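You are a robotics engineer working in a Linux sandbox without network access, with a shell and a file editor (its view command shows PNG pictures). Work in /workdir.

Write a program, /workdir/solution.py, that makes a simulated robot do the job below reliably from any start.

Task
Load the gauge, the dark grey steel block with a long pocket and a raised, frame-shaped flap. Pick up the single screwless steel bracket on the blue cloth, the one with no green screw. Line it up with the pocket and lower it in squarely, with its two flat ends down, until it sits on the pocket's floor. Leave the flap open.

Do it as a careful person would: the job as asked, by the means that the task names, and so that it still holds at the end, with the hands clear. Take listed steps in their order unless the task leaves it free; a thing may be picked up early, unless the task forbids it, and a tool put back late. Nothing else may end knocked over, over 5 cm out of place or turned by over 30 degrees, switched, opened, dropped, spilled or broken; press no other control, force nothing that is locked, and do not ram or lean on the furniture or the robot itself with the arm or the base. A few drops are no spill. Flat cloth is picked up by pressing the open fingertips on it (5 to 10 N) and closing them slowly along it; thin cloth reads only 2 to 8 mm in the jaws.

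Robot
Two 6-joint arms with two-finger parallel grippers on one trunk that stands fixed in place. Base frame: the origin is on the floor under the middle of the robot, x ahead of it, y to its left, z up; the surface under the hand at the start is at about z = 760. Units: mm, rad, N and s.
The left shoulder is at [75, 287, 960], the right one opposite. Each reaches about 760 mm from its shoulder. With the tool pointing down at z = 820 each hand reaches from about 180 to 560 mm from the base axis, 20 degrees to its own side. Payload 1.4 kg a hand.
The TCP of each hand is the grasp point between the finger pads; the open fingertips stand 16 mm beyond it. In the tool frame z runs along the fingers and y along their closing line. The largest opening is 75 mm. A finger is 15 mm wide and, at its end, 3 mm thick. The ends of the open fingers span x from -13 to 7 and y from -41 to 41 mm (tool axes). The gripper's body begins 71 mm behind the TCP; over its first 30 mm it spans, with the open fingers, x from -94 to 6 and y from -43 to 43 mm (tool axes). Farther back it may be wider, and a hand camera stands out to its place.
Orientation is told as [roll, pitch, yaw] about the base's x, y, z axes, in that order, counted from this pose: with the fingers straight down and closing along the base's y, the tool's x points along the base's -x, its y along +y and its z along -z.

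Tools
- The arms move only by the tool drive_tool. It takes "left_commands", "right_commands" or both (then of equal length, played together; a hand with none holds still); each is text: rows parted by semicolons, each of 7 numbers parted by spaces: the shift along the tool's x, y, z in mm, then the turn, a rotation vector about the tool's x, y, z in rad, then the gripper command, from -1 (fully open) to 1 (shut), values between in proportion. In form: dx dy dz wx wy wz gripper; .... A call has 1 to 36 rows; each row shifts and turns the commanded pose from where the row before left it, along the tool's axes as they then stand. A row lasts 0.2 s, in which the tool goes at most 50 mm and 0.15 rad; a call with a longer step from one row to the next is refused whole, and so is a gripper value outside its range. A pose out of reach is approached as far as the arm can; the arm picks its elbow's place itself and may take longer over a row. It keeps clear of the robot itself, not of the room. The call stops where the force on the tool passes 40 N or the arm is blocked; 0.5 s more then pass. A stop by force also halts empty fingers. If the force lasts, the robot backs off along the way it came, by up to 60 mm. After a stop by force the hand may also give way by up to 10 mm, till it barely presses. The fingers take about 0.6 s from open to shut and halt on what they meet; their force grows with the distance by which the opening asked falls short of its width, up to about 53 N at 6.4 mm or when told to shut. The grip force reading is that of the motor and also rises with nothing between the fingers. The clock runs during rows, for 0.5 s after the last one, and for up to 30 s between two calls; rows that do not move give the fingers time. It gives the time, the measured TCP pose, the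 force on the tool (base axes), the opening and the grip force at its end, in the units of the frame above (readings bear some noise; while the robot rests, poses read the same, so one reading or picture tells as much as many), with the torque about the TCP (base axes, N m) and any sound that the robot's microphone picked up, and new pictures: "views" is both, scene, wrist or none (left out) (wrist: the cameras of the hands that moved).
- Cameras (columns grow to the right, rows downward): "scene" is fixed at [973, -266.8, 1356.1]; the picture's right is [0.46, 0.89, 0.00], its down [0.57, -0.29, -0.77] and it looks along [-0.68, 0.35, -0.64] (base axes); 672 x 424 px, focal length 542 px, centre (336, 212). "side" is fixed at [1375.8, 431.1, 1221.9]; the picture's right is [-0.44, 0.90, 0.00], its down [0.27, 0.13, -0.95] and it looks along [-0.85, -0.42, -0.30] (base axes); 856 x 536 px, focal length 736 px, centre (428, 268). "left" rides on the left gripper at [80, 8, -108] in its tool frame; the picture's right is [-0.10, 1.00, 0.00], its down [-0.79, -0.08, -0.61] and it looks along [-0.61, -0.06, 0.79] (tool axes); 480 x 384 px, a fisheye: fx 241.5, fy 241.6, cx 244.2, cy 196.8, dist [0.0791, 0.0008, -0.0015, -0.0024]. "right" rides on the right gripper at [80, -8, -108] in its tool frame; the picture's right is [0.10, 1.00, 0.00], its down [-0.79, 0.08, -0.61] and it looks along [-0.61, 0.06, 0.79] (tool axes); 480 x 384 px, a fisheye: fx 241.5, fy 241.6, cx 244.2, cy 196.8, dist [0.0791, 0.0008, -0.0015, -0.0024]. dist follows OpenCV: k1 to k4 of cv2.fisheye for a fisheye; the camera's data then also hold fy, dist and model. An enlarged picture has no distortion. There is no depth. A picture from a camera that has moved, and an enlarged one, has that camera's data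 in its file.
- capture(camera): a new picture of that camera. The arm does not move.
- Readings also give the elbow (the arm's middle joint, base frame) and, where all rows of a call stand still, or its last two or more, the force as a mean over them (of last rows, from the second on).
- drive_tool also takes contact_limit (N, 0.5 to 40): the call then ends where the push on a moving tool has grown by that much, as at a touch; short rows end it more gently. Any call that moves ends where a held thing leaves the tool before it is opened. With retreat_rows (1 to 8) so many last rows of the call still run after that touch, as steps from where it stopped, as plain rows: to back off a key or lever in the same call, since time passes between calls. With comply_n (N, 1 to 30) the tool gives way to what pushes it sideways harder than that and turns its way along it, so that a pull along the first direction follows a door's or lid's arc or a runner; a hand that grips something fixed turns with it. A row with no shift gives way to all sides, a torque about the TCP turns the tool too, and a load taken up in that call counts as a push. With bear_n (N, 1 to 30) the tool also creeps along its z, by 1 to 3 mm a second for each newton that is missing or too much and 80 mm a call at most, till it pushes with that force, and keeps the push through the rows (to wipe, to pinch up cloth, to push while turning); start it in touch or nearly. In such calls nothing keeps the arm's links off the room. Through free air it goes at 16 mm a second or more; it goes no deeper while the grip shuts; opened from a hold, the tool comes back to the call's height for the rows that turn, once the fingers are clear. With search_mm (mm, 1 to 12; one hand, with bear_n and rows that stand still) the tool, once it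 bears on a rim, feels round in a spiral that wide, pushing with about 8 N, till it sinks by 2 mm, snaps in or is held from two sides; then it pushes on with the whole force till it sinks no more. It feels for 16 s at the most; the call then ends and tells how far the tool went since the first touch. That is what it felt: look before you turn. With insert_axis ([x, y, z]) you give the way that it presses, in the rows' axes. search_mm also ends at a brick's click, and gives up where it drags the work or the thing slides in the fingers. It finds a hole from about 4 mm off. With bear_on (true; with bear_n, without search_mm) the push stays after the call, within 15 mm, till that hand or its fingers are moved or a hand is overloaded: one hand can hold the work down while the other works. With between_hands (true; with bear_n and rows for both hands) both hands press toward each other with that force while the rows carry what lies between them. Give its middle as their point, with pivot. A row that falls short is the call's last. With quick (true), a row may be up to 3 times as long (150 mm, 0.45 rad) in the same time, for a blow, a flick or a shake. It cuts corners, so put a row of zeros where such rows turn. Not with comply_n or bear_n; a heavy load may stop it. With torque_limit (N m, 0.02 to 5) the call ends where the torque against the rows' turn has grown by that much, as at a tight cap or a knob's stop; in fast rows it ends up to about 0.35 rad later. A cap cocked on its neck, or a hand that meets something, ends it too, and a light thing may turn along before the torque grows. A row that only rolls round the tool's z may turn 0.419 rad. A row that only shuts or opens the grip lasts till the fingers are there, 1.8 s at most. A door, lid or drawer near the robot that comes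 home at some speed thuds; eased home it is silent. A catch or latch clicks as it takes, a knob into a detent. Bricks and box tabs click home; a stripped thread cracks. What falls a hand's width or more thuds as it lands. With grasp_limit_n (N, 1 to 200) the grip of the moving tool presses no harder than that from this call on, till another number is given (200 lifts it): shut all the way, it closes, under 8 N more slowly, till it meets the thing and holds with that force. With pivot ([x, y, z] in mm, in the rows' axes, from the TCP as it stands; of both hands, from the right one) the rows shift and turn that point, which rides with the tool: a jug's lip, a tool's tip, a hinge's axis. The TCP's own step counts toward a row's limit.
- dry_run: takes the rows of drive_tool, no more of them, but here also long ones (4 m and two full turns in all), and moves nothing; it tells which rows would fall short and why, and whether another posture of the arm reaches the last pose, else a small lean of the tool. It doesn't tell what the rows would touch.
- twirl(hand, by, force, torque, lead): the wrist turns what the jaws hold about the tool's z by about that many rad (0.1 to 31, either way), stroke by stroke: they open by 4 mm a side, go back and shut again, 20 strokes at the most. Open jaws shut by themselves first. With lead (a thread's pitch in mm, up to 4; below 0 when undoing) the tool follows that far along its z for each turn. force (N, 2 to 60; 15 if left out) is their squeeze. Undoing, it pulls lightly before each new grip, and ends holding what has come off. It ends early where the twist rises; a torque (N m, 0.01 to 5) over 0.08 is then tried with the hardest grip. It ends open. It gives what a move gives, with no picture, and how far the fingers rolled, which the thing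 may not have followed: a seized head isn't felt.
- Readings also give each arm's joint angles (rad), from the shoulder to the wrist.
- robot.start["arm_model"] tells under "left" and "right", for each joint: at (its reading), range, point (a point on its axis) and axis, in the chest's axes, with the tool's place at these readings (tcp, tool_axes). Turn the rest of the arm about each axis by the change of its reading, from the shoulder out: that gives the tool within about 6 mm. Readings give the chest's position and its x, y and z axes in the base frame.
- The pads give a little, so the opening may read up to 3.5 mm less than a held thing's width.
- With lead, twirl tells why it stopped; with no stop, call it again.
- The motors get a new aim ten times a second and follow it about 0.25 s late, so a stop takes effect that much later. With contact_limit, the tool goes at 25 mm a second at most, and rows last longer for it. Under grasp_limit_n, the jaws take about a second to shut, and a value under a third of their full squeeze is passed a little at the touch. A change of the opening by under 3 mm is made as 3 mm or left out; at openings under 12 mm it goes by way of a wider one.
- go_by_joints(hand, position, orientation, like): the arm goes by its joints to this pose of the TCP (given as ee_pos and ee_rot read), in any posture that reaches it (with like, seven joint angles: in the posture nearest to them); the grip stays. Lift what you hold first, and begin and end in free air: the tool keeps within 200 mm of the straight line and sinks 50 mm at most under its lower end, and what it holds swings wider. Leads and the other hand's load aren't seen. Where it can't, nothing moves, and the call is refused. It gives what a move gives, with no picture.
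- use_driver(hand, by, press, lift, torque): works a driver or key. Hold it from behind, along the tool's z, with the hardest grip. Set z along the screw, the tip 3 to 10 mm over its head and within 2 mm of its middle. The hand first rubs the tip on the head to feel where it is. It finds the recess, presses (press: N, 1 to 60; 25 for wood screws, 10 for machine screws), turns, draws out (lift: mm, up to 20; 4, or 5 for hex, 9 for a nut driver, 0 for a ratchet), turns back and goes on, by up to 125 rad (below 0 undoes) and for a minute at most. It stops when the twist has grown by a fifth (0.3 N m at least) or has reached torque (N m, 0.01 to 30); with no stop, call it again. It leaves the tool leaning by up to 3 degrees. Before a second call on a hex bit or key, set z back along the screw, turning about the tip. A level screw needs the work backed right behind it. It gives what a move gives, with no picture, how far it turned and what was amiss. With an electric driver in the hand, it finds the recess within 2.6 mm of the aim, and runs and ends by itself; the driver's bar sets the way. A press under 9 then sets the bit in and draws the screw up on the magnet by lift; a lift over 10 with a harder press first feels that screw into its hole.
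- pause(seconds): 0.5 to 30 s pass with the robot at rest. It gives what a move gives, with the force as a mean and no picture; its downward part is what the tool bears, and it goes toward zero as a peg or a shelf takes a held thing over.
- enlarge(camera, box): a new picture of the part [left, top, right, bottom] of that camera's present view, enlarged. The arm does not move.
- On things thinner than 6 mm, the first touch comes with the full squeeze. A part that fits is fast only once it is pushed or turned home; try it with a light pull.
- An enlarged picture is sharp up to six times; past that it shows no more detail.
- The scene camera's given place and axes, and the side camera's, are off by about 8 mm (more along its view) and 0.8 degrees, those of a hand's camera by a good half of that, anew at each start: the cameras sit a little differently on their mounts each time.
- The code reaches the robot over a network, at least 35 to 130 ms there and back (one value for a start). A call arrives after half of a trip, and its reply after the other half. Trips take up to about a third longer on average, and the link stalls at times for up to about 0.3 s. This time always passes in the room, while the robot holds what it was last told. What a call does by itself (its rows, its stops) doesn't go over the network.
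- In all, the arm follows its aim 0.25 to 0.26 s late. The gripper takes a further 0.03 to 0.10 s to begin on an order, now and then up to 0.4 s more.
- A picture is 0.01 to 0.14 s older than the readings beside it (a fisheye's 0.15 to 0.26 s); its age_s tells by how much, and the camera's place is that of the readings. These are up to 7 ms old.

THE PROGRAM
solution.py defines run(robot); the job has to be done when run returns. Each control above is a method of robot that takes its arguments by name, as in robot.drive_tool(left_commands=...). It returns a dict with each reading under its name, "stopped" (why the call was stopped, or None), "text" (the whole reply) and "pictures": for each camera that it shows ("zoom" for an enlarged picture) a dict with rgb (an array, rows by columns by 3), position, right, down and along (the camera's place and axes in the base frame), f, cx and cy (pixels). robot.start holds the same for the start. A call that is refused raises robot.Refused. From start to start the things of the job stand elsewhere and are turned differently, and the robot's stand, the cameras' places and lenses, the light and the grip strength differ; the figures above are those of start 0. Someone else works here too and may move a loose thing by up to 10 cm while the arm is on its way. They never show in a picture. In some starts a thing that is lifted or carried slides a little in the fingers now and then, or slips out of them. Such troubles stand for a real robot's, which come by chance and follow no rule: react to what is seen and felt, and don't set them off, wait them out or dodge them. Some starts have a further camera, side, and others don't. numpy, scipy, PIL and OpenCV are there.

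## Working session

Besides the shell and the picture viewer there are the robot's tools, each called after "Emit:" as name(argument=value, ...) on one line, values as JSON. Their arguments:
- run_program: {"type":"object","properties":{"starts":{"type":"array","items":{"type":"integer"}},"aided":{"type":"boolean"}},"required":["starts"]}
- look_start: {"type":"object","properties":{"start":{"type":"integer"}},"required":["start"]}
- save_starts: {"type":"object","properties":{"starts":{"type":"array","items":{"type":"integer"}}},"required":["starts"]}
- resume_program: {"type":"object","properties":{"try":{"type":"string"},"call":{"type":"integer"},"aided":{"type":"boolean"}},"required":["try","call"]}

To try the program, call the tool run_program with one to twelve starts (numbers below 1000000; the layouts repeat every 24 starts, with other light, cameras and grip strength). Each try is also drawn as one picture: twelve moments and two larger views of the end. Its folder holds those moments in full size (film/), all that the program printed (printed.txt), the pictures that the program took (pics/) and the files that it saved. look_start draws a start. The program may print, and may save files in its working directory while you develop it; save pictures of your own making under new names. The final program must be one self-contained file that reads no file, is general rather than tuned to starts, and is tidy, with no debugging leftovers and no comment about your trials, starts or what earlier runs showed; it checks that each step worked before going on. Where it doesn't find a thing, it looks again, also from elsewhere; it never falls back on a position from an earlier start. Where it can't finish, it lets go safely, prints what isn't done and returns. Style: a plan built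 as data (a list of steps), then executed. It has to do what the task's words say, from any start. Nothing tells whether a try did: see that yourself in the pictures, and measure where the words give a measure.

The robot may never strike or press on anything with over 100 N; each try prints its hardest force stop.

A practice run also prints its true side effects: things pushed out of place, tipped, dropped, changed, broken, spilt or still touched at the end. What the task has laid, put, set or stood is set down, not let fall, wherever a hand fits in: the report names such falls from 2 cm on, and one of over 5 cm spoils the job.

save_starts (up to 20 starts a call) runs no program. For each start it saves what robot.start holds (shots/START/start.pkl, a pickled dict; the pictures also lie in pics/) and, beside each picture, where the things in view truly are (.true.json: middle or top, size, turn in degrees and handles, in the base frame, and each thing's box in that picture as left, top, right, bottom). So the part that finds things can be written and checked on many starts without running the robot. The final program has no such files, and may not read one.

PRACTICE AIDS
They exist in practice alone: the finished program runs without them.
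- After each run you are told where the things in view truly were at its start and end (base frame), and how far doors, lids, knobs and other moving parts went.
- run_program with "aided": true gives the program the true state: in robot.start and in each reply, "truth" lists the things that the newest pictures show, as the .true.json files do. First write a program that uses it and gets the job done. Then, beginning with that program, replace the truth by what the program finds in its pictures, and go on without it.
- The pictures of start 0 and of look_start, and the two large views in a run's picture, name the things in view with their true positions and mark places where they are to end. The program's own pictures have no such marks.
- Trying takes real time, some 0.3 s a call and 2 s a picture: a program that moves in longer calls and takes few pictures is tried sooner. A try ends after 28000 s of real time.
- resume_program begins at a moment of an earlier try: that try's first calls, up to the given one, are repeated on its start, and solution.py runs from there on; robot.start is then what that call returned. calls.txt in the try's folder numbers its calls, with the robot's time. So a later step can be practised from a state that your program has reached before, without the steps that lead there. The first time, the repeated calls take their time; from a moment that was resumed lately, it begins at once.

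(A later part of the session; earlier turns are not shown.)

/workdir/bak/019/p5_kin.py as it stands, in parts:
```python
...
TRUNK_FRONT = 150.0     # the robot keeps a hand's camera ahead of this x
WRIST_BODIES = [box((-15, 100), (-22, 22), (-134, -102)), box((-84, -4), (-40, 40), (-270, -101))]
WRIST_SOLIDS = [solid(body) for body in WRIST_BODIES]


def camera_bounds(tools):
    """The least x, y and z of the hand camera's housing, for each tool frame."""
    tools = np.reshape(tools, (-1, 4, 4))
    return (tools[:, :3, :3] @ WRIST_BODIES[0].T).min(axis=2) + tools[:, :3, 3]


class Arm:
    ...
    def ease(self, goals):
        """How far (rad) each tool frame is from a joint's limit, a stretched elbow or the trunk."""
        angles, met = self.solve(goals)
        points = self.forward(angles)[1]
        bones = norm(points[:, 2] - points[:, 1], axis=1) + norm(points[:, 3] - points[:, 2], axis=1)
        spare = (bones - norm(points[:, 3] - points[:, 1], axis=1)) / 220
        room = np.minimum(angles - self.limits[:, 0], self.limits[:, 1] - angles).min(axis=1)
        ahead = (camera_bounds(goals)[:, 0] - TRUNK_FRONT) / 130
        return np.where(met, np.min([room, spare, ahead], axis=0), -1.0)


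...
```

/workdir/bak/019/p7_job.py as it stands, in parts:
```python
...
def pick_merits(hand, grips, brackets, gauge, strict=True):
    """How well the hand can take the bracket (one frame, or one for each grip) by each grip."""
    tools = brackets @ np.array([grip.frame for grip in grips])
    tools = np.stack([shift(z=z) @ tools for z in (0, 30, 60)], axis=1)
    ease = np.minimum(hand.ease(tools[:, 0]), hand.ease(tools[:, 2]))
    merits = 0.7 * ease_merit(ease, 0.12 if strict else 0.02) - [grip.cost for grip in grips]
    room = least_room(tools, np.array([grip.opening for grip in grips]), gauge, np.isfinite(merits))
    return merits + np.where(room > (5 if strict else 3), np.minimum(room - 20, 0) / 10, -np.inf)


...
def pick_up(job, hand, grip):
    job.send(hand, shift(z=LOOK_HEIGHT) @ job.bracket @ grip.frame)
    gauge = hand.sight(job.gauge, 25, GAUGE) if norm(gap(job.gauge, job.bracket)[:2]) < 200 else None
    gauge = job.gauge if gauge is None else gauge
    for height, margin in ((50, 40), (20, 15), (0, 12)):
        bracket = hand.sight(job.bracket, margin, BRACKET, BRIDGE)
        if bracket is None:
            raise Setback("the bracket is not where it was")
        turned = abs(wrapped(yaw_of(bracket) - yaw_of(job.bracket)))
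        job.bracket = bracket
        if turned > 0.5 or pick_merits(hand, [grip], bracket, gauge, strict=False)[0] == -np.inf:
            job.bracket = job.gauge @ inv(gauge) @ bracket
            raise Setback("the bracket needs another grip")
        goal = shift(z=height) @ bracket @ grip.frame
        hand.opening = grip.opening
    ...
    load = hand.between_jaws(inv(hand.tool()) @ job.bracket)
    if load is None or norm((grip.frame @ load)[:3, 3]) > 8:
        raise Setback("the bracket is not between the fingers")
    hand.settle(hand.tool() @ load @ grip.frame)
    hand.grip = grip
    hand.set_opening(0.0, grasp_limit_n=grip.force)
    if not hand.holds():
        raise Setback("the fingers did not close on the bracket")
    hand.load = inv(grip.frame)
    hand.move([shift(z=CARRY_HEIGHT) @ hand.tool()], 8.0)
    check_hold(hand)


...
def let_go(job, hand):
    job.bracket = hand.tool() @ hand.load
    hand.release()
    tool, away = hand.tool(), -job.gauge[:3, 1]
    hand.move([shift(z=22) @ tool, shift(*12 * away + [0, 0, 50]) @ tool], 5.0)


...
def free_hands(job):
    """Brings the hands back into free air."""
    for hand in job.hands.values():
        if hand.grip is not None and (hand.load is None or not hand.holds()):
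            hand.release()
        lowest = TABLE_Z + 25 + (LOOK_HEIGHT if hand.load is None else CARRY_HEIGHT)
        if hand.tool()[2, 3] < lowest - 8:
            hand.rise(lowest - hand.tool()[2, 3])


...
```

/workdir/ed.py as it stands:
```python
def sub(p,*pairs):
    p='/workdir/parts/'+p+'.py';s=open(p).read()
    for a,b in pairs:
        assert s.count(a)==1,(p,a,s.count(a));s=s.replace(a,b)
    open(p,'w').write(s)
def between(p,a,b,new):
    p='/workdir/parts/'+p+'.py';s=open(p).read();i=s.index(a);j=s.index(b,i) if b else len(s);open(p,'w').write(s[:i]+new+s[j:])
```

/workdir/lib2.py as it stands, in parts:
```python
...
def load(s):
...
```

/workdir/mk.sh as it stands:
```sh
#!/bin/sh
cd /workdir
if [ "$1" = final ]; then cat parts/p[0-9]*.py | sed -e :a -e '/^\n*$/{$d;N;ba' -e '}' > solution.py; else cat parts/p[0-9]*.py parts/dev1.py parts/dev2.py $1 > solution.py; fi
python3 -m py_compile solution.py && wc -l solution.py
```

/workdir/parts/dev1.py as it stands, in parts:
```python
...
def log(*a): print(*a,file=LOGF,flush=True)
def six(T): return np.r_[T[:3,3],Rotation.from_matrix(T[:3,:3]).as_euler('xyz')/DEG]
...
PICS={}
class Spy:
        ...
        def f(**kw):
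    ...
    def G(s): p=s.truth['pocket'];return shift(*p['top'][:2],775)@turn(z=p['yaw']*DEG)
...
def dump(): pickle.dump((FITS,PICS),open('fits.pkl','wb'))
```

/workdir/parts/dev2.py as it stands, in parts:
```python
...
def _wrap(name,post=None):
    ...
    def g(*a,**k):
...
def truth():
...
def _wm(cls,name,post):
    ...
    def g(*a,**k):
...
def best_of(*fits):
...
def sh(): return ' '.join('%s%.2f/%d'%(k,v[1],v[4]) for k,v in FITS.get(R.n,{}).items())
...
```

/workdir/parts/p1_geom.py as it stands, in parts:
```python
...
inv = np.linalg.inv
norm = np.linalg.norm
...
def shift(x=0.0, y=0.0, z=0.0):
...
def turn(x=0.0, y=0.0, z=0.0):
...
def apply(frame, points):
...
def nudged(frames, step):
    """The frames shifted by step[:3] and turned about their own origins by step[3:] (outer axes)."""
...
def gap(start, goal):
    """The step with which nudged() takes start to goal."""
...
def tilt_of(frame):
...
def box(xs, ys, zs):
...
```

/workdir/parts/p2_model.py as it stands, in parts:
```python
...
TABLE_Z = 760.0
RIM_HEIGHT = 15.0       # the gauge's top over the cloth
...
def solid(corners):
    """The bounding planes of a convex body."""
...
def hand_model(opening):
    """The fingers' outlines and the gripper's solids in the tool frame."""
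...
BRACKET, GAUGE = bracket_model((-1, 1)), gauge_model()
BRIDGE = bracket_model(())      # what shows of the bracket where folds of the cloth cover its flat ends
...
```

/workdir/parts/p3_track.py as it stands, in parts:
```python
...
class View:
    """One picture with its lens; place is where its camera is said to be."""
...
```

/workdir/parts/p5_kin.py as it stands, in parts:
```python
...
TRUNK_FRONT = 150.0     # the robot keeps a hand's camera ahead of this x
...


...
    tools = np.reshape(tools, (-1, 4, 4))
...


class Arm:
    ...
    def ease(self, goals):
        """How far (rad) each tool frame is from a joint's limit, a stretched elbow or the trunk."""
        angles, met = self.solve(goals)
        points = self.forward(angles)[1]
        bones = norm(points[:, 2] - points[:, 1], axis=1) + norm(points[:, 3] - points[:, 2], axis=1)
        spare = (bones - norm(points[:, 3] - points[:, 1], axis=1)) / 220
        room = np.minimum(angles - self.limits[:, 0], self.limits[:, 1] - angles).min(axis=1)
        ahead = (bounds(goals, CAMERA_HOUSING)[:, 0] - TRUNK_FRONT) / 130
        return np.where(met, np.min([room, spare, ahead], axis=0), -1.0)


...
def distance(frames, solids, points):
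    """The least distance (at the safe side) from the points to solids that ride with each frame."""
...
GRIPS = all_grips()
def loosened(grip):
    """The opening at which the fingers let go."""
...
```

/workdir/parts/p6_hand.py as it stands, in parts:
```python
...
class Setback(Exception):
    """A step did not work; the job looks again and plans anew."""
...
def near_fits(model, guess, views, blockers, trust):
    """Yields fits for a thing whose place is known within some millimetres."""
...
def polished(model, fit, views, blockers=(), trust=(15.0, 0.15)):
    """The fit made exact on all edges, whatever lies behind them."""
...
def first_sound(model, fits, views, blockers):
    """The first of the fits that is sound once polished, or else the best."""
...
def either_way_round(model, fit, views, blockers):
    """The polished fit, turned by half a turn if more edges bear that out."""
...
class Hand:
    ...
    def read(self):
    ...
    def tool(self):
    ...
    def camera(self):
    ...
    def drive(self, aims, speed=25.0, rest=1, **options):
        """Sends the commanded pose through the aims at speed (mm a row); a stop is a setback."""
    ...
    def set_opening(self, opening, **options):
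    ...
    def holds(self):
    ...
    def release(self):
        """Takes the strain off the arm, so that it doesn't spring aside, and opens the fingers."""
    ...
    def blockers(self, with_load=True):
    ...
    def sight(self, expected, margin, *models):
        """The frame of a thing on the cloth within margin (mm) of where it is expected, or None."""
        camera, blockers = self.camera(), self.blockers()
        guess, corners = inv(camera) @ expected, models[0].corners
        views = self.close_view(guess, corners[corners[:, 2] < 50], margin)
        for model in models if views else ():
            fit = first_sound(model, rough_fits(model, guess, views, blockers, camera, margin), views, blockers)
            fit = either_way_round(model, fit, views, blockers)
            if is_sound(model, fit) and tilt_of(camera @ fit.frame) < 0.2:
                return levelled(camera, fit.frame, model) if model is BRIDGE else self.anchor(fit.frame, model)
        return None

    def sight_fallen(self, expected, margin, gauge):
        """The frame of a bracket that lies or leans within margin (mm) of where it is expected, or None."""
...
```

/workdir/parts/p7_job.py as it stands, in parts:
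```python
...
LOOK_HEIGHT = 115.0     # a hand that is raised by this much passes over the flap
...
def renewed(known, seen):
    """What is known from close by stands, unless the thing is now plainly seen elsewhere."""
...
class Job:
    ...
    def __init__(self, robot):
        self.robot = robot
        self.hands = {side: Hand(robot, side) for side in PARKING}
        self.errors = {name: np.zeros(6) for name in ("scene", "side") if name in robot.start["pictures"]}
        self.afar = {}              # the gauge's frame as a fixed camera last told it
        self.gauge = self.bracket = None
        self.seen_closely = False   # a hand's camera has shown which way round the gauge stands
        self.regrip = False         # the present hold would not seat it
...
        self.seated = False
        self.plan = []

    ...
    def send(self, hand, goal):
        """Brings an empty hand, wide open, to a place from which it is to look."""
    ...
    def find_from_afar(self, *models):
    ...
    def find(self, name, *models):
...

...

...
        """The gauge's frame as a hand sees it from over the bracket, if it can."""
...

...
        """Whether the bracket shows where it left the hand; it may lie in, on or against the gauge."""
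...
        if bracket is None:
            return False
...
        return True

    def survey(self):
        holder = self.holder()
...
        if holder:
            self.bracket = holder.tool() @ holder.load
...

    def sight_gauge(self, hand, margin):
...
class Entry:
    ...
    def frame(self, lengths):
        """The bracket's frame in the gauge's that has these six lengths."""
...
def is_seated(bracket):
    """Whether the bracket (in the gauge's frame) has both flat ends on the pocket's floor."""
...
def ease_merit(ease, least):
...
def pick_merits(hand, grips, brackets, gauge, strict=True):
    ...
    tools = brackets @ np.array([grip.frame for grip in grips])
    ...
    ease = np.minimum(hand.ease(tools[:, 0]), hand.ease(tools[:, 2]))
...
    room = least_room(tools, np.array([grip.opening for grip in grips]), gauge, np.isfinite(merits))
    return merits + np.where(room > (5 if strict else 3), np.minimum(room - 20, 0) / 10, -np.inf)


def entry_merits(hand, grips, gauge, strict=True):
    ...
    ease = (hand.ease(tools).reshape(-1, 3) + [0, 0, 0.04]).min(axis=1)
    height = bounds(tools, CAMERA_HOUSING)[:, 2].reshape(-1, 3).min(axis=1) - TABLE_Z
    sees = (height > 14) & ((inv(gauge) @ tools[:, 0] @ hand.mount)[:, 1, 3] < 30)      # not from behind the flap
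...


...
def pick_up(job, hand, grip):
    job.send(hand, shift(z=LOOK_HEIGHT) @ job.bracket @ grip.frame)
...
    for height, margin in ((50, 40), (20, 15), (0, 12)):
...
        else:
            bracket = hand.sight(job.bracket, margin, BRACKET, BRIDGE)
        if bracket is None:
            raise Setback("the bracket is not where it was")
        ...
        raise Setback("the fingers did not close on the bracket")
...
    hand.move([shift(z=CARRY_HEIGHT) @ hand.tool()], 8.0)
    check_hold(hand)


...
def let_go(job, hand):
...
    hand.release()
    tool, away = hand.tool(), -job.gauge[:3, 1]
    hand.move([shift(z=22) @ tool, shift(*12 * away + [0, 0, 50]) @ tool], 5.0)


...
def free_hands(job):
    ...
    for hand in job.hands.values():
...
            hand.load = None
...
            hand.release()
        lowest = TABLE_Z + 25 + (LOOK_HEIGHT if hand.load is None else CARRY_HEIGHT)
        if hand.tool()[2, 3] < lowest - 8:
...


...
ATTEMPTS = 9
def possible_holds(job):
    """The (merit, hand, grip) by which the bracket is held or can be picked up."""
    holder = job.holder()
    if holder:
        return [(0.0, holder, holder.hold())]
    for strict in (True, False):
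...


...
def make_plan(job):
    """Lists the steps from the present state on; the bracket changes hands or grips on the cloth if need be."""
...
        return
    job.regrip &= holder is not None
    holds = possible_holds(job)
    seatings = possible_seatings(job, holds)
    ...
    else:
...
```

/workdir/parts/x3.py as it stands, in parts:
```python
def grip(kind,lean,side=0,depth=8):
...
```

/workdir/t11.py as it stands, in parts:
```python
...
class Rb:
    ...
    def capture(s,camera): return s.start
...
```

```bash
cd /workdir && cat > e.py <<'E'
from ed import *
sub('p5_kin',
('''def camera_bounds(tools):
    """The least x, y and z of the hand camera's housing, for each tool frame."""
    tools = np.reshape(tools, (-1, 4, 4))
    return (tools[:, :3, :3] @ WRIST_BODIES[0].T).min(axis=2) + tools[:, :3, 3]
''','''def bounds(tools, points):
    """The least x, y and z of points that ride with the tool, for each tool frame."""
    tools = np.reshape(tools, (-1, 4, 4))
    return (tools[:, :3, :3] @ points.T).min(axis=2) + tools[:, :3, 3]
'''),
("""WRIST_BODIES = [box((-15, 100), (-22, 22), (-134, -102)), box((-84, -4), (-40, 40), (-270, -101))]
WRIST_SOLIDS = [solid(body) for body in WRIST_BODIES]
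""","""CAMERA_HOUSING = box((-15, 100), (-22, 22), (-134, -102))
WRIST_SOLIDS = [solid(CAMERA_HOUSING), solid(box((-84, -4), (-40, 40), (-270, -101)))]
"""),
("camera_bounds(goals)","bounds(goals, CAMERA_HOUSING)"))
sub('p7_job',
("camera_bounds(tools)","bounds(tools, CAMERA_HOUSING)"),
("""        self.regrip = False         # the present hold would not seat it
""","""        self.regrip = False         # the present hold would not seat it
        self.parting = None         # the hand that the bracket left, not for the cloth, and a place over it
"""),
("""    def survey(self):
        holder = self.holder()
        if holder:
            self.gauge = renewed(self.gauge, self.find_from_afar(GAUGE))
            self.bracket = holder.tool() @ holder.load
        else:
            self.gauge = renewed(self.gauge, self.find("gauge", GAUGE))
            self.bracket = renewed(self.bracket, self.find("screwless bracket", BRACKET, BRIDGE))
""","""    def note_parting(self, hand):
        self.bracket = hand.tool() @ hand.load
        self.parting = hand, shift(z=TABLE_Z + LOOK_HEIGHT - self.bracket[2, 3]) @ hand.tool()
        self.bracket[2, 3] = min(self.bracket[2, 3], TABLE_Z + RIM_HEIGHT)

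    def gauge_nearby(self, hand):
        \"\"\"The gauge's frame as a hand sees it from over the bracket, if it can.\"\"\"
        gauge = hand.sight(self.gauge, 25, GAUGE) if norm(gap(self.gauge, self.bracket)[:2]) < 200 else None
        return self.gauge if gauge is None else gauge

    def find_fallen(self, hand, lookout):
        \"\"\"Whether the bracket shows where it left the hand; it may lie in, on or against the gauge.\"\"\"
        self.send(hand, lookout)
        self.gauge = self.gauge_nearby(hand)
        bracket = hand.sight_fallen(self.bracket, 45, self.gauge)
        if bracket is None:
            return False
        self.bracket, self.seated = bracket, is_seated(inv(self.gauge) @ bracket)
        if tilt_of(bracket) < 0.12 and distance(self.gauge, GAUGE.solids, apply(bracket, BRACKET.corners)) > 5:
            self.parting = None
        return True

    def survey(self):
        holder = self.holder()
        self.gauge = renewed(self.gauge, self.find_from_afar(GAUGE) if holder else self.find("gauge", GAUGE))
        if holder:
            self.bracket = holder.tool() @ holder.load
        elif not (self.parting and self.find_fallen(*self.parting)):
            seen = self.find("screwless bracket", BRACKET, BRIDGE)
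            self.bracket, self.parting = seen if self.parting else renewed(self.bracket, seen), None
"""),
("""    merits = 0.7 * ease_merit(ease, 0.12 if strict else 0.02) - [grip.cost for grip in grips]
""","""    height = np.minimum(bounds(tools[:, 0], CAMERA_HOUSING)[:, 2] - 8, [
        bounds(tool, hand_model(grip.opening).corners)[0, 2] for tool, grip in zip(tools[:, 0], grips)]) - TABLE_Z
    merits = 0.7 * ease_merit(ease * (height > 1), 0.12 if strict else 0.02) - [grip.cost for grip in grips]
"""),
("""    gauge = hand.sight(job.gauge, 25, GAUGE) if norm(gap(job.gauge, job.bracket)[:2]) < 200 else None
    gauge = job.gauge if gauge is None else gauge
    for height, margin in ((50, 40), (20, 15), (0, 12)):
        bracket = hand.sight(job.bracket, margin, BRACKET, BRIDGE)
""","""    gauge = job.gauge_nearby(hand)
    for height, margin in ((50, 40), (20, 15), (0, 12)):
        if job.parting:
            bracket = hand.sight_fallen(job.bracket, margin, gauge)
        else:
            bracket = hand.sight(job.bracket, margin, BRACKET, BRIDGE)
"""),
("""    hand.load = inv(grip.frame)
""","""    hand.load, job.parting = inv(grip.frame), None
"""),
("""    job.bracket = hand.tool() @ hand.load
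    hand.release()
""","""    job.note_parting(hand)
    hand.release()
"""),
("""        if hand.grip is not None and (hand.load is None or not hand.holds()):
            hand.release()
""","""        if hand.load is not None and not hand.holds():
            job.note_parting(hand)
            hand.load = None
        if hand.load is None and hand.grip is not None:
            hand.release()
"""),
("""    holder = job.holder()
    job.regrip &= holder is not None
""","""    holder, job.plan = job.holder(), []
    if job.seated:
        return
    job.regrip &= holder is not None
"""))
E
python3 e.py; cat >> parts/dev2.py <<'E'
_wm(Hand,'sight_fallen',lambda r,h,e,m,g:(log(R.n,'fallen',h.side,sh(),None if r is None else six(inv(g)@r).round(),truth()),FALL.append(dict(pic=PICS.get(R.n),camera=h.camera(),last=e,margin=m,gauge=g,blockers=h.blockers(),truth=R.truth.get('screwless'),found=r)),pickle.dump(FALL,open('fall.pkl','wb'))))
FALL=[]
E
cat > parts/x6.py <<'E'

# ---- drop experiment
_low=lower_in;DROPS=[0];ATTEMPTS=14
def lower_in(job,hand):
    if DROPS[0]>=5: return _low(job,hand)
    DROPS[0]+=1
    rng=np.random.default_rng(int(abs(R.start['pictures']['scene']['position'][0])*1000)%99991+DROPS[0])
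    held=inv(job.gauge)@hand.tool()@hand.load;flip=turn(z=0 if held[0,0]>0 else np.pi)
    y=[rng.uniform(-3,3),rng.uniform(-14,-4),rng.uniform(-36,-14),rng.uniform(-54,-46),rng.uniform(-46,-38)][DROPS[0]-1]
    T=job.gauge@shift(rng.uniform(-4,4),y,rng.uniform(6,12) if y>-14 else rng.uniform(14,22))@turn(z=rng.uniform(-.05,.05))@turn(y=rng.uniform(-.05,.05))@flip
    hand.drive([nudged(hand.aim,gap(hand.tool(),T@inv(hand.load)))],6.0)
    hand.set_opening(loosened(hand.grip));R.capture(camera=hand.side)
    raise Setback('dropped at y %.0f'%y)
_wrap('lower_in')
E
./mk.sh parts/x6.py; python3 - <<'E'
from lib2 import *
print(min(bounds(g.frame,CAMERA_HOUSING)[0,2] for g in GRIPS),min(bounds(g.frame,hand_model(g.opening).corners)[0,2] for g in GRIPS))
print(sorted(round(bounds(g.frame,hand_model(g.opening).corners)[0,2],1) for g in GRIPS)[::20])
E
```

```text
1714 solution.py
14.51515159548979 5.9256855174522585
[np.float64(5.9), np.float64(6.0), np.float64(6.1), np.float64(6.2), np.float64(6.2), np.float64(6.2), np.float64(6.2), np.float64(6.2), np.float64(6.3), np.float64(6.5), np.float64(6.7), np.float64(6.9), np.float64(6.9), np.float64(7.2), np.float64(7.5), np.float64(7.9), np.float64(8.2), np.float64(8.2), np.float64(8.2), np.float64(8.2), np.float64(8.3), np.float64(8.3), np.float64(8.3), np.float64(8.4), np.float64(8.4), np.float64(8.6), np.float64(8.8), np.float64(9.0), np.float64(9.3), np.float64(9.6), np.float64(9.6), np.float64(10.0), np.float64(10.2), np.float64(10.2), np.float64(10.3), np.float64(10.4), np.float64(10.4), np.float64(10.7), np.float64(11.2), np.float64(11.6), np.float64(12.3)]
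```

Emit:
run_program(starts=[61,94,55], aided=true)

```text
start 61: the program ran to its end; ended at 753 s after 551 calls; force stops 0; side effects: reject tipped; picture: runs/020_start61/film.png
truly, at the start (base frame, mm): screwless steel bracket middle [372.0, 92.0, 770.0], turned 62.0 degrees; pocket of the gauge top [389.0, -151.0, 769.0], turned -172.0 degrees; flap of the gauge middle [394.0, -184.0, 821.0], turned to 100.0 degrees (shut 0.0, open 100.0); steel pocket gauge middle [388.0, -147.0, 772.0], turned -172.0 degrees; brown liner paper middle [420.0, 400.0, 760.0], its own corners [[556.0, 239.0, 760.0], [533.0, 579.0, 760.0], [283.0, 561.0, 760.0], [307.0, 222.0, 760.0]], 100% lying open
truly, at the end (base frame, mm): screwless steel bracket middle [370.0, -60.0, 770.0], turned 8.0 degrees; pocket of the gauge top [389.0, -151.0, 769.0], turned -172.0 degrees; brown liner paper middle [420.0, 400.0, 760.0], its own corners [[556.0, 239.0, 760.0], [533.0, 579.0, 760.0], [283.0, 561.0, 760.0], [307.0, 222.0, 760.0]], 100% lying open; flap of the gauge middle [394.0, -184.0, 821.0], turned to 100.0 degrees (shut 0.0, open 100.0); steel pocket gauge middle [388.0, -147.0, 772.0], turned -172.0 degrees; cream rag middle [540.0, -543.0, 777.0], its own corners [[533.0, -566.0, 761.0], [449.0, -556.0, 779.0], [533.0, -413.0, 761.0], [624.0, -553.0, 761.0]], 35% lying open
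truly, parts that move: flap of the gauge turns from 0 (shut) to 100 (open) degrees: 100 at the start, 100 to 100 on the way, 100 at the end
Could not lower it to the pocket's floor: dropped at y 0.
Could not pick up the bracket: the bracket has shifted in the fingers.
Could not lower it to the pocket's floor: dropped at y -10.
Could not lower it to the pocket's floor: dropped at y -25.
Could not look at the gauge: the gauge is not where it was.
Could not lower it to the pocket's floor: dropped at y -53.
Could not pick up the bracket: the bracket is not between the fingers.
Could not pick up the bracket: the fingers did not close on the bracket.
Could not pick up the bracket: the bracket is not between the fingers.
Could not pick up the bracket: the fingers did not close on the bracket.
Could not pick up the bracket: the bracket needs another grip.
Could not pick up the bracket: the bracket needs another grip.
Could not pick up the bracket: the bracket is not where it was.
Could not pick up the bracket: the bracket is not where it was.
Not done: the bracket does not sit in the gauge's pocket.

start 94: the program ran to its end; ended at 1320 s after 1104 calls; force stops 0; side effects: reject tipped; picture: runs/020_start94/film.png
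truly, at the start (base frame, mm): screwless steel bracket middle [446.0, 86.0, 770.0], turned 99.0 degrees; pocket of the gauge top [422.0, -218.0, 769.0], turned -47.0 degrees; flap of the gauge middle [447.0, -195.0, 821.0], turned to 100.0 degrees (shut 0.0, open 100.0); steel pocket gauge middle [419.0, -221.0, 772.0], turned -47.0 degrees; brown liner paper middle [420.0, 350.0, 760.0], its own corners [[556.0, 189.0, 760.0], [533.0, 529.0, 760.0], [283.0, 511.0, 760.0], [307.0, 172.0, 760.0]], 100% lying open
truly, at the end (base frame, mm): screwless steel bracket middle [361.0, -273.0, 770.0], turned -51.0 degrees; pocket of the gauge top [422.0, -218.0, 769.0], turned -47.0 degrees; brown liner paper middle [420.0, 350.0, 760.0], its own corners [[556.0, 189.0, 760.0], [533.0, 529.0, 760.0], [283.0, 511.0, 760.0], [307.0, 172.0, 760.0]], 100% lying open; flap of the gauge middle [447.0, -195.0, 821.0], turned to 100.0 degrees (shut 0.0, open 100.0); steel pocket gauge middle [419.0, -221.0, 772.0], turned -47.0 degrees; cream rag middle [540.0, -593.0, 777.0], its own corners [[533.0, -616.0, 761.0], [449.0, -606.0, 779.0], [533.0, -463.0, 761.0], [624.0, -603.0, 761.0]], 35% lying open
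truly, parts that move: flap of the gauge turns from 0 (shut) to 100 (open) degrees: 100 at the start, 100 to 100 on the way, 100 at the end
Could not line it up with the pocket: the gauge is not where it was.
Could not lower it to the pocket's floor: dropped at y -0.
Could not lower it to the pocket's floor: dropped at y -7.
Could not lower it to the pocket's floor: dropped at y -24.
Could not lower it to the pocket's floor: dropped at y -53.
Could not find the gauge and the bracket: the screwless bracket is nowhere to be seen.
Could not pick up the bracket: the bracket is not where it was.
Could not find the gauge and the bracket: the screwless bracket is nowhere to be seen.
Could not find the gauge and the bracket: the screwless bracket is nowhere to be seen.
Could not pick up the bracket: the bracket is not where it was.
Could not find the gauge and the bracket: the screwless bracket is nowhere to be seen.
Could not find the gauge and the bracket: the screwless bracket is nowhere to be seen.
Could not find the gauge and the bracket: the screwless bracket is nowhere to be seen.
Could not pick up the bracket: the bracket is not where it was.
Not done: the bracket does not sit in the gauge's pocket.

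start 55: the program ran to its end; ended at 1098 s after 857 calls; force stops 0; side effects: reject tipped; picture: runs/020_start55/film.png
truly, at the start (base frame, mm): screwless steel bracket middle [356.0, 116.0, 770.0], turned -112.0 degrees; pocket of the gauge top [348.0, -134.0, 769.0], turned -64.0 degrees; flap of the gauge middle [379.0, -119.0, 821.0], turned to 100.0 degrees (shut 0.0, open 100.0); steel pocket gauge middle [344.0, -136.0, 772.0], turned -64.0 degrees; brown liner paper middle [370.0, 400.0, 760.0], its own corners [[507.0, 239.0, 760.0], [483.0, 578.0, 760.0], [233.0, 561.0, 760.0], [257.0, 222.0, 760.0]], 100% lying open
truly, at the end (base frame, mm): screwless steel bracket middle [279.0, -169.0, 774.0], turned 112.0 degrees; pocket of the gauge top [348.0, -134.0, 769.0], turned -65.0 degrees; brown liner paper middle [370.0, 400.0, 760.0], its own corners [[507.0, 239.0, 760.0], [483.0, 578.0, 760.0], [233.0, 561.0, 760.0], [257.0, 222.0, 760.0]], 100% lying open; flap of the gauge middle [378.0, -120.0, 821.0], turned to 100.0 degrees (shut 0.0, open 100.0); cream rag middle [490.0, -543.0, 777.0], its own corners [[483.0, -566.0, 761.0], [399.0, -557.0, 779.0], [483.0, -414.0, 761.0], [574.0, -553.0, 761.0]], 35% lying open; steel pocket gauge middle [344.0, -136.0, 772.0], turned -65.0 degrees
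truly, parts that move: flap of the gauge turns from 0 (shut) to 100 (open) degrees: 100 at the start, 100 to 100 on the way, 100 at the end
Could not pick up the bracket: the bracket is not where it was.
Could not lower it to the pocket's floor: dropped at y -1.
Could not lower it to the pocket's floor: dropped at y -12.
Could not lower it to the pocket's floor: dropped at y -35.
Could not lower it to the pocket's floor: dropped at y -52.
Could not make a plan: the bracket is out of reach.
Could not make a plan: the bracket is out of reach.
Could not find the gauge and the bracket: the screwless bracket is nowhere to be seen.
Could not make a plan: the bracket is out of reach.
Could not find the gauge and the bracket: the screwless bracket is nowhere to be seen.
Could not make a plan: the bracket is out of reach.
Could not find the gauge and the bracket: the screwless bracket is nowhere to be seen.
Could not pick up the bracket: the bracket is not where it was.
Could not find the gauge and the bracket: the screwless bracket is nowhere to be seen.
Not done: the bracket does not sit in the gauge's pocket.
```

```bash
cd /workdir && f(){ d=runs/020_start$1; echo "== $1"; grep -E "$2" $d/log.txt | grep -v '>>' | sed 's/  */ /g; s/\[ /[/g; s/\.0\b//g; s/\. / /g; s/\.\]/]/g; s/ \]/]/g; s/, / /g; s/Setback//' | cut -c1-150 | sed -n "$3"; }; f 61 'fallen|!!|plan pick' '1,8p;24,44p'; f 94 'fallen|!!' '1,3p;6,7p;11,12p;16,19p'; f 55 'fallen|!!' '17,21p'; f 94 'sight|afar|jaws' '1,14p'
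```

```text
== 61
 plan pick up the bracket ['right' 'grip w12 [-17 1 28 -6 -20 2] cost 0.41']
35 !! lower_in ('dropped at y 0') ([382 -153 784] 10 4 [770 797])
43 fallen right B0.94/395 [9 2 -2 0 3 -178] ([382 -153 784] 10 4 [770 797])
 plan pick up the bracket ['right' 'grip w67 [-0 -2 23 0 -8 90] cost 0.33']
 plan pick up the bracket ['right' 'grip w12 [-16 1 28 -6 -12 1] cost 0.30']
49 fallen right B0.97/323 [8 2 -2 -1 3 -178] ([382 -153 784] 10 4 [770 797])
52 fallen right B0.99/132 [9 1 -2 -1 4 -178] ([382 -153 784] 10 4 [770 797])
55 fallen right B0.98/131 [9 0 -2 0 4 -178] ([382 -153 784] 10 4 [770 797])
177 fallen right B0.97/375 [3 -25 -1 0 -0 179] ([383 -126 786] 7 0 [776 796])
180 fallen right B0.95/320 [3 -26 -1 0 -0 179] ([383 -126 786] 7 0 [776 796])
209 !! lower_in ('dropped at y -53') ([370 -60 770] 8 180 [760 781])
217 fallen right B0.54/131 None ([370 -60 770] 8 180 [760 781])
 plan pick up the bracket ['right' 'grip w12 [-12 -1 28 -6 -12 -179] cost 0.30']
304 !! pick_up ('the bracket is not between the fingers') ([370 -60 770] 8 180 [760 781])
 plan pick up the bracket ['right' 'grip w12 [-12 -1 28 -6 -12 -179] cost 0.30']
345 !! pick_up ('the fingers did not close on the bracket') ([370 -60 770] 8 180 [760 781])
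 plan pick up the bracket ['right' 'grip w12 [-12 -1 28 -6 -12 -179] cost 0.30']
389 !! pick_up ('the bracket is not between the fingers') ([370 -60 770] 8 180 [760 781])
 plan pick up the bracket ['right' 'grip w12 [-12 -1 28 -6 -12 -179] cost 0.30']
430 !! pick_up ('the fingers did not close on the bracket') ([370 -60 770] 8 180 [760 781])
 plan pick up the bracket ['right' 'grip w12 [-16 1 28 -6 -12 1] cost 0.30']
464 !! pick_up ('the bracket needs another grip') ([370 -60 770] 8 180 [760 781])
 plan pick up the bracket ['right' 'grip w12 [-16 1 28 -6 -12 1] cost 0.30']
492 !! pick_up ('the bracket needs another grip') ([370 -60 770] 8 180 [760 781])
 plan pick up the bracket ['right' 'grip w12 [-12 -1 28 -6 -12 -179] cost 0.30']
520 !! pick_up ('the bracket is not where it was') ([370 -60 770] 8 180 [760 781])
 plan pick up the bracket ['right' 'grip w12 [-14 1 28 -6 0 0] cost 0.47']
550 !! pick_up ('the bracket is not where it was') ([370 -60 770] 8 180 [760 781])
== 94
37 !! line_up ('the gauge is not where it was') ([367 -267 814] 133 3 [803 825])
84 !! lower_in ('dropped at y -0') ([427 -223 783] -47 3 [770 797])
97 fallen right B0.99/411 [7 -0 -2 -0 -4 0] ([427 -223 783] -47 3 [770 797])
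108 fallen right B0.96/421 [8 -2 -3 1 -3 -0] ([427 -223 783] -47 3 [770 797])
130 !! lower_in ('dropped at y -7') ([422 -232 786] -55 0 [776 797])
149 fallen right B0.96/388 [10 -10 -0 -0 -0 -8] ([422 -232 786] -55 0 [776 797])
178 !! lower_in ('dropped at y -24') ([404 -239 786] -50 0 [776 796])
202 fallen right B0.95/348 [2 -27 -1 -0 -0 -4] ([404 -239 786] -50 0 [776 796])
223 !! lower_in ('dropped at y -53') ([361 -273 770] -51 120 [751 789])
231 fallen right B0.53/223 None ([361 -273 770] -51 120 [751 789])
362 fallen right B0.54/87 None ([361 -273 770] -51 120 [751 789])
== 55
205 !! lower_in ('dropped at y -52') ([279 -169 774] 112 105 [755 792])
213 fallen right B0.69/192 [3 -69 -5 -85 4 177] ([279 -169 774] 112 105 [755 792])
213 !! make_plan ('the bracket is out of reach') ([279 -169 774] 112 105 [755 792])
218 fallen right B0.75/211 [4 -69 -11 -89 6 176] ([279 -169 774] 112 105 [755 792])
218 !! make_plan ('the bracket is out of reach') ([279 -169 774] 112 105 [755 792])
== 94
2 afar G0.98/761 [416 -219 -47]
4 afar B0.97/403 [441 86 99]
9 sight right G0.94/766 [7.7 -0.9 -3.8] bias [-1.1 -1.7 -1.7]
11 sight right B0.91/424 [2.2 4.1 -4] bias [-4.6 -3.4 0.2]
14 sight right B0.98/474 [0.8 0.8 -0.1] bias [-4.6 -3.6 0.4]
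17 sight right B0.99/481 [-0.7 1.2 0.2] bias [-4.3 -3.6 0.5]
24 jaws B1.00/365 [0.3 -0.3 0.1 -0.1 -0.1 0.1] 75
29 jaws B0.99/326 [0 0.6 0.8 0.2 0 -0] 66.4
31 afar G0.99/766 [424 -220 -51]
36 jaws B0.98/326 [-0 0.1 0 -0.1 -0 0.1] 66.4
37 sight right G0.65/464 None bias [-4.3 -3.6 0.5]
39 afar G0.98/764 [424 -220 -51]
42 jaws B0.99/361 [0 0.1 -2.2 -0.1 -0.1 -0.1] 66.4
57 sight right G0.96/814 [2.6 -2.2 -0.6] bias [-0.5 -1.1 0.5]
```

```bash
cd /workdir && python3 ov.py 94 0.8 37 && python3 -c "
from PIL import Image; print(Image.open('v/m.png').size)"
```

```text
(384, 384)
```

View /workdir/v/m.png

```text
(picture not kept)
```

```bash
cd /workdir && cat > t20.py <<'E'
from lib2 import *
import re
for d in sorted(glob.glob('runs/01[89]_*')+glob.glob('runs/02*')):
    L=[(int(m[1]),float(m[2])) for m in re.finditer(r'^(\d+) sight \w+ G([\d.]+)/',open(d+'/log.txt').read(),re.M) if float(m[2])<0.85]
    if not L: continue
    F,P=pickle.load(open(d+'/fits.pkl','rb'))
    for n,s in L[:4]:
        v=[View(P[n])];_,sh,fr,bl,c=F[n]['G'];t=time.time()
        fs=[polished(GAUGE,f,v,bl) for f in near_fits(GAUGE,fr,v,bl,(8.,.1))]
        b=best_of(*fs)
        print(d[5:],n,s,[round(f.share,2) for f in fs],(gap(fr,b.frame)*[1,1,1,57,57,57]).round(1),'%.1fs'%(time.time()-t))
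E
python3 t20.py | sed 's/np.float64//g; s/[()]//g'
```

```text
019_start51 15 0.71 [0.71, 0.71, 0.71, 0.71, 0.71, 0.73, 0.98] [ 1.8  5.3 -4.9 -3.6 -1.2 -2.4] 2.2s
019_start58 11 0.75 [0.75, 0.75, 0.75, 0.76, 0.75, 0.75, 0.91] [-0.8 -0.7  0.  -6.2 -4.  -1.8] 1.5s
019_start59 68 0.8 [0.8, 0.81, 0.94, 0.8, 0.93, 0.8, 0.94] [-0.1  0.8 -0.4 -1.6 -0.1  0.2] 2.0s
019_start60 45 0.77 [0.76, 0.77, 0.77, 0.81, 0.77, 0.77, 0.76] [-0.1 -0.2  0.3  1.5 -0.3  0.1] 3.7s
020_start55 126 0.76 [0.76, 0.76, 0.86, 0.73, 0.86, 0.76, 0.86] [ 0.4 -1.1 -1.7 -0.9  0.1 -1. ] 3.7s
020_start55 171 0.84 [0.84, 0.84, 0.84, 0.81, 0.84, 0.84, 0.84] [ 0. -0.  0. -0.  0.  0.] 2.4s
020_start55 174 0.83 [0.83, 0.83, 0.83, 0.83, 0.83, 0.82, 0.83] [-0.   0.1 -0.2  0.   0.   0. ] 3.2s
020_start55 176 0.83 [0.83, 0.83, 0.83, 0.84, 0.83, 0.83, 0.83] [ 0.  -0.   0.1 -0.  -0.  -0. ] 3.2s
020_start61 161 0.75 [0.75, 0.75, 0.76, 0.75, 0.75, 0.65, 0.75] [-0.  0. -0. -0. -0. -0.] 3.2s
020_start61 164 0.66 [0.66, 0.65, 0.66, 0.69, 0.74, 0.66, 0.74] [ 0.8 -0.  -4.  -1.3  0.1 -0.6] 3.2s
020_start61 168 0.75 [0.75, 0.75, 0.75, 0.75, 0.75, 0.64, 0.75] [-0.  0.  0. -0. -0. -0.] 3.1s
020_start61 171 0.68 [0.69, 0.69, 0.76, 0.68, 0.76, 0.68, 0.76] [-0.3  0.7 -3.5  0.6 -1.  -0.8] 3.1s
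020_start94 37 0.65 [0.79, 0.63, 0.64, 0.89, 0.64, 0.89, 0.64] [ 0.2  0.4  0.8  0.8 -0.8 -0.1] 2.7s
020_start94 190 0.78 [0.78, 0.78, 0.78, 0.78, 0.78, 0.78, 0.78] [ 0. -0.  0.  0. -0. -0.] 3.0s
020_start94 193 0.77 [0.77, 0.77, 0.77, 0.77, 0.77, 0.77, 0.77] [-0. -0.  0. -0.  0. -0.] 3.1s
020_start94 195 0.77 [0.77, 0.77, 0.77, 0.77, 0.77, 0.77, 0.77] [-0.  0. -0.  0.  0. -0.] 3.1s
```

```bash
cd /workdir && cat > e.py <<'E'
from ed import *
sub('p6_hand',
("""            fit = either_way_round(model, fit, views, blockers)
            if is_sound""","""            if model is GAUGE and fit.share < 0.85:
                others = near_fits(model, fit.frame, views, blockers, (8.0, 0.1))
                fit = best_of(fit, first_sound(model, others, views, blockers))
            fit = either_way_round(model, fit, views, blockers)
            if is_sound"""))
E
python3 e.py; ./mk.sh
```

```text
1703 solution.py
```

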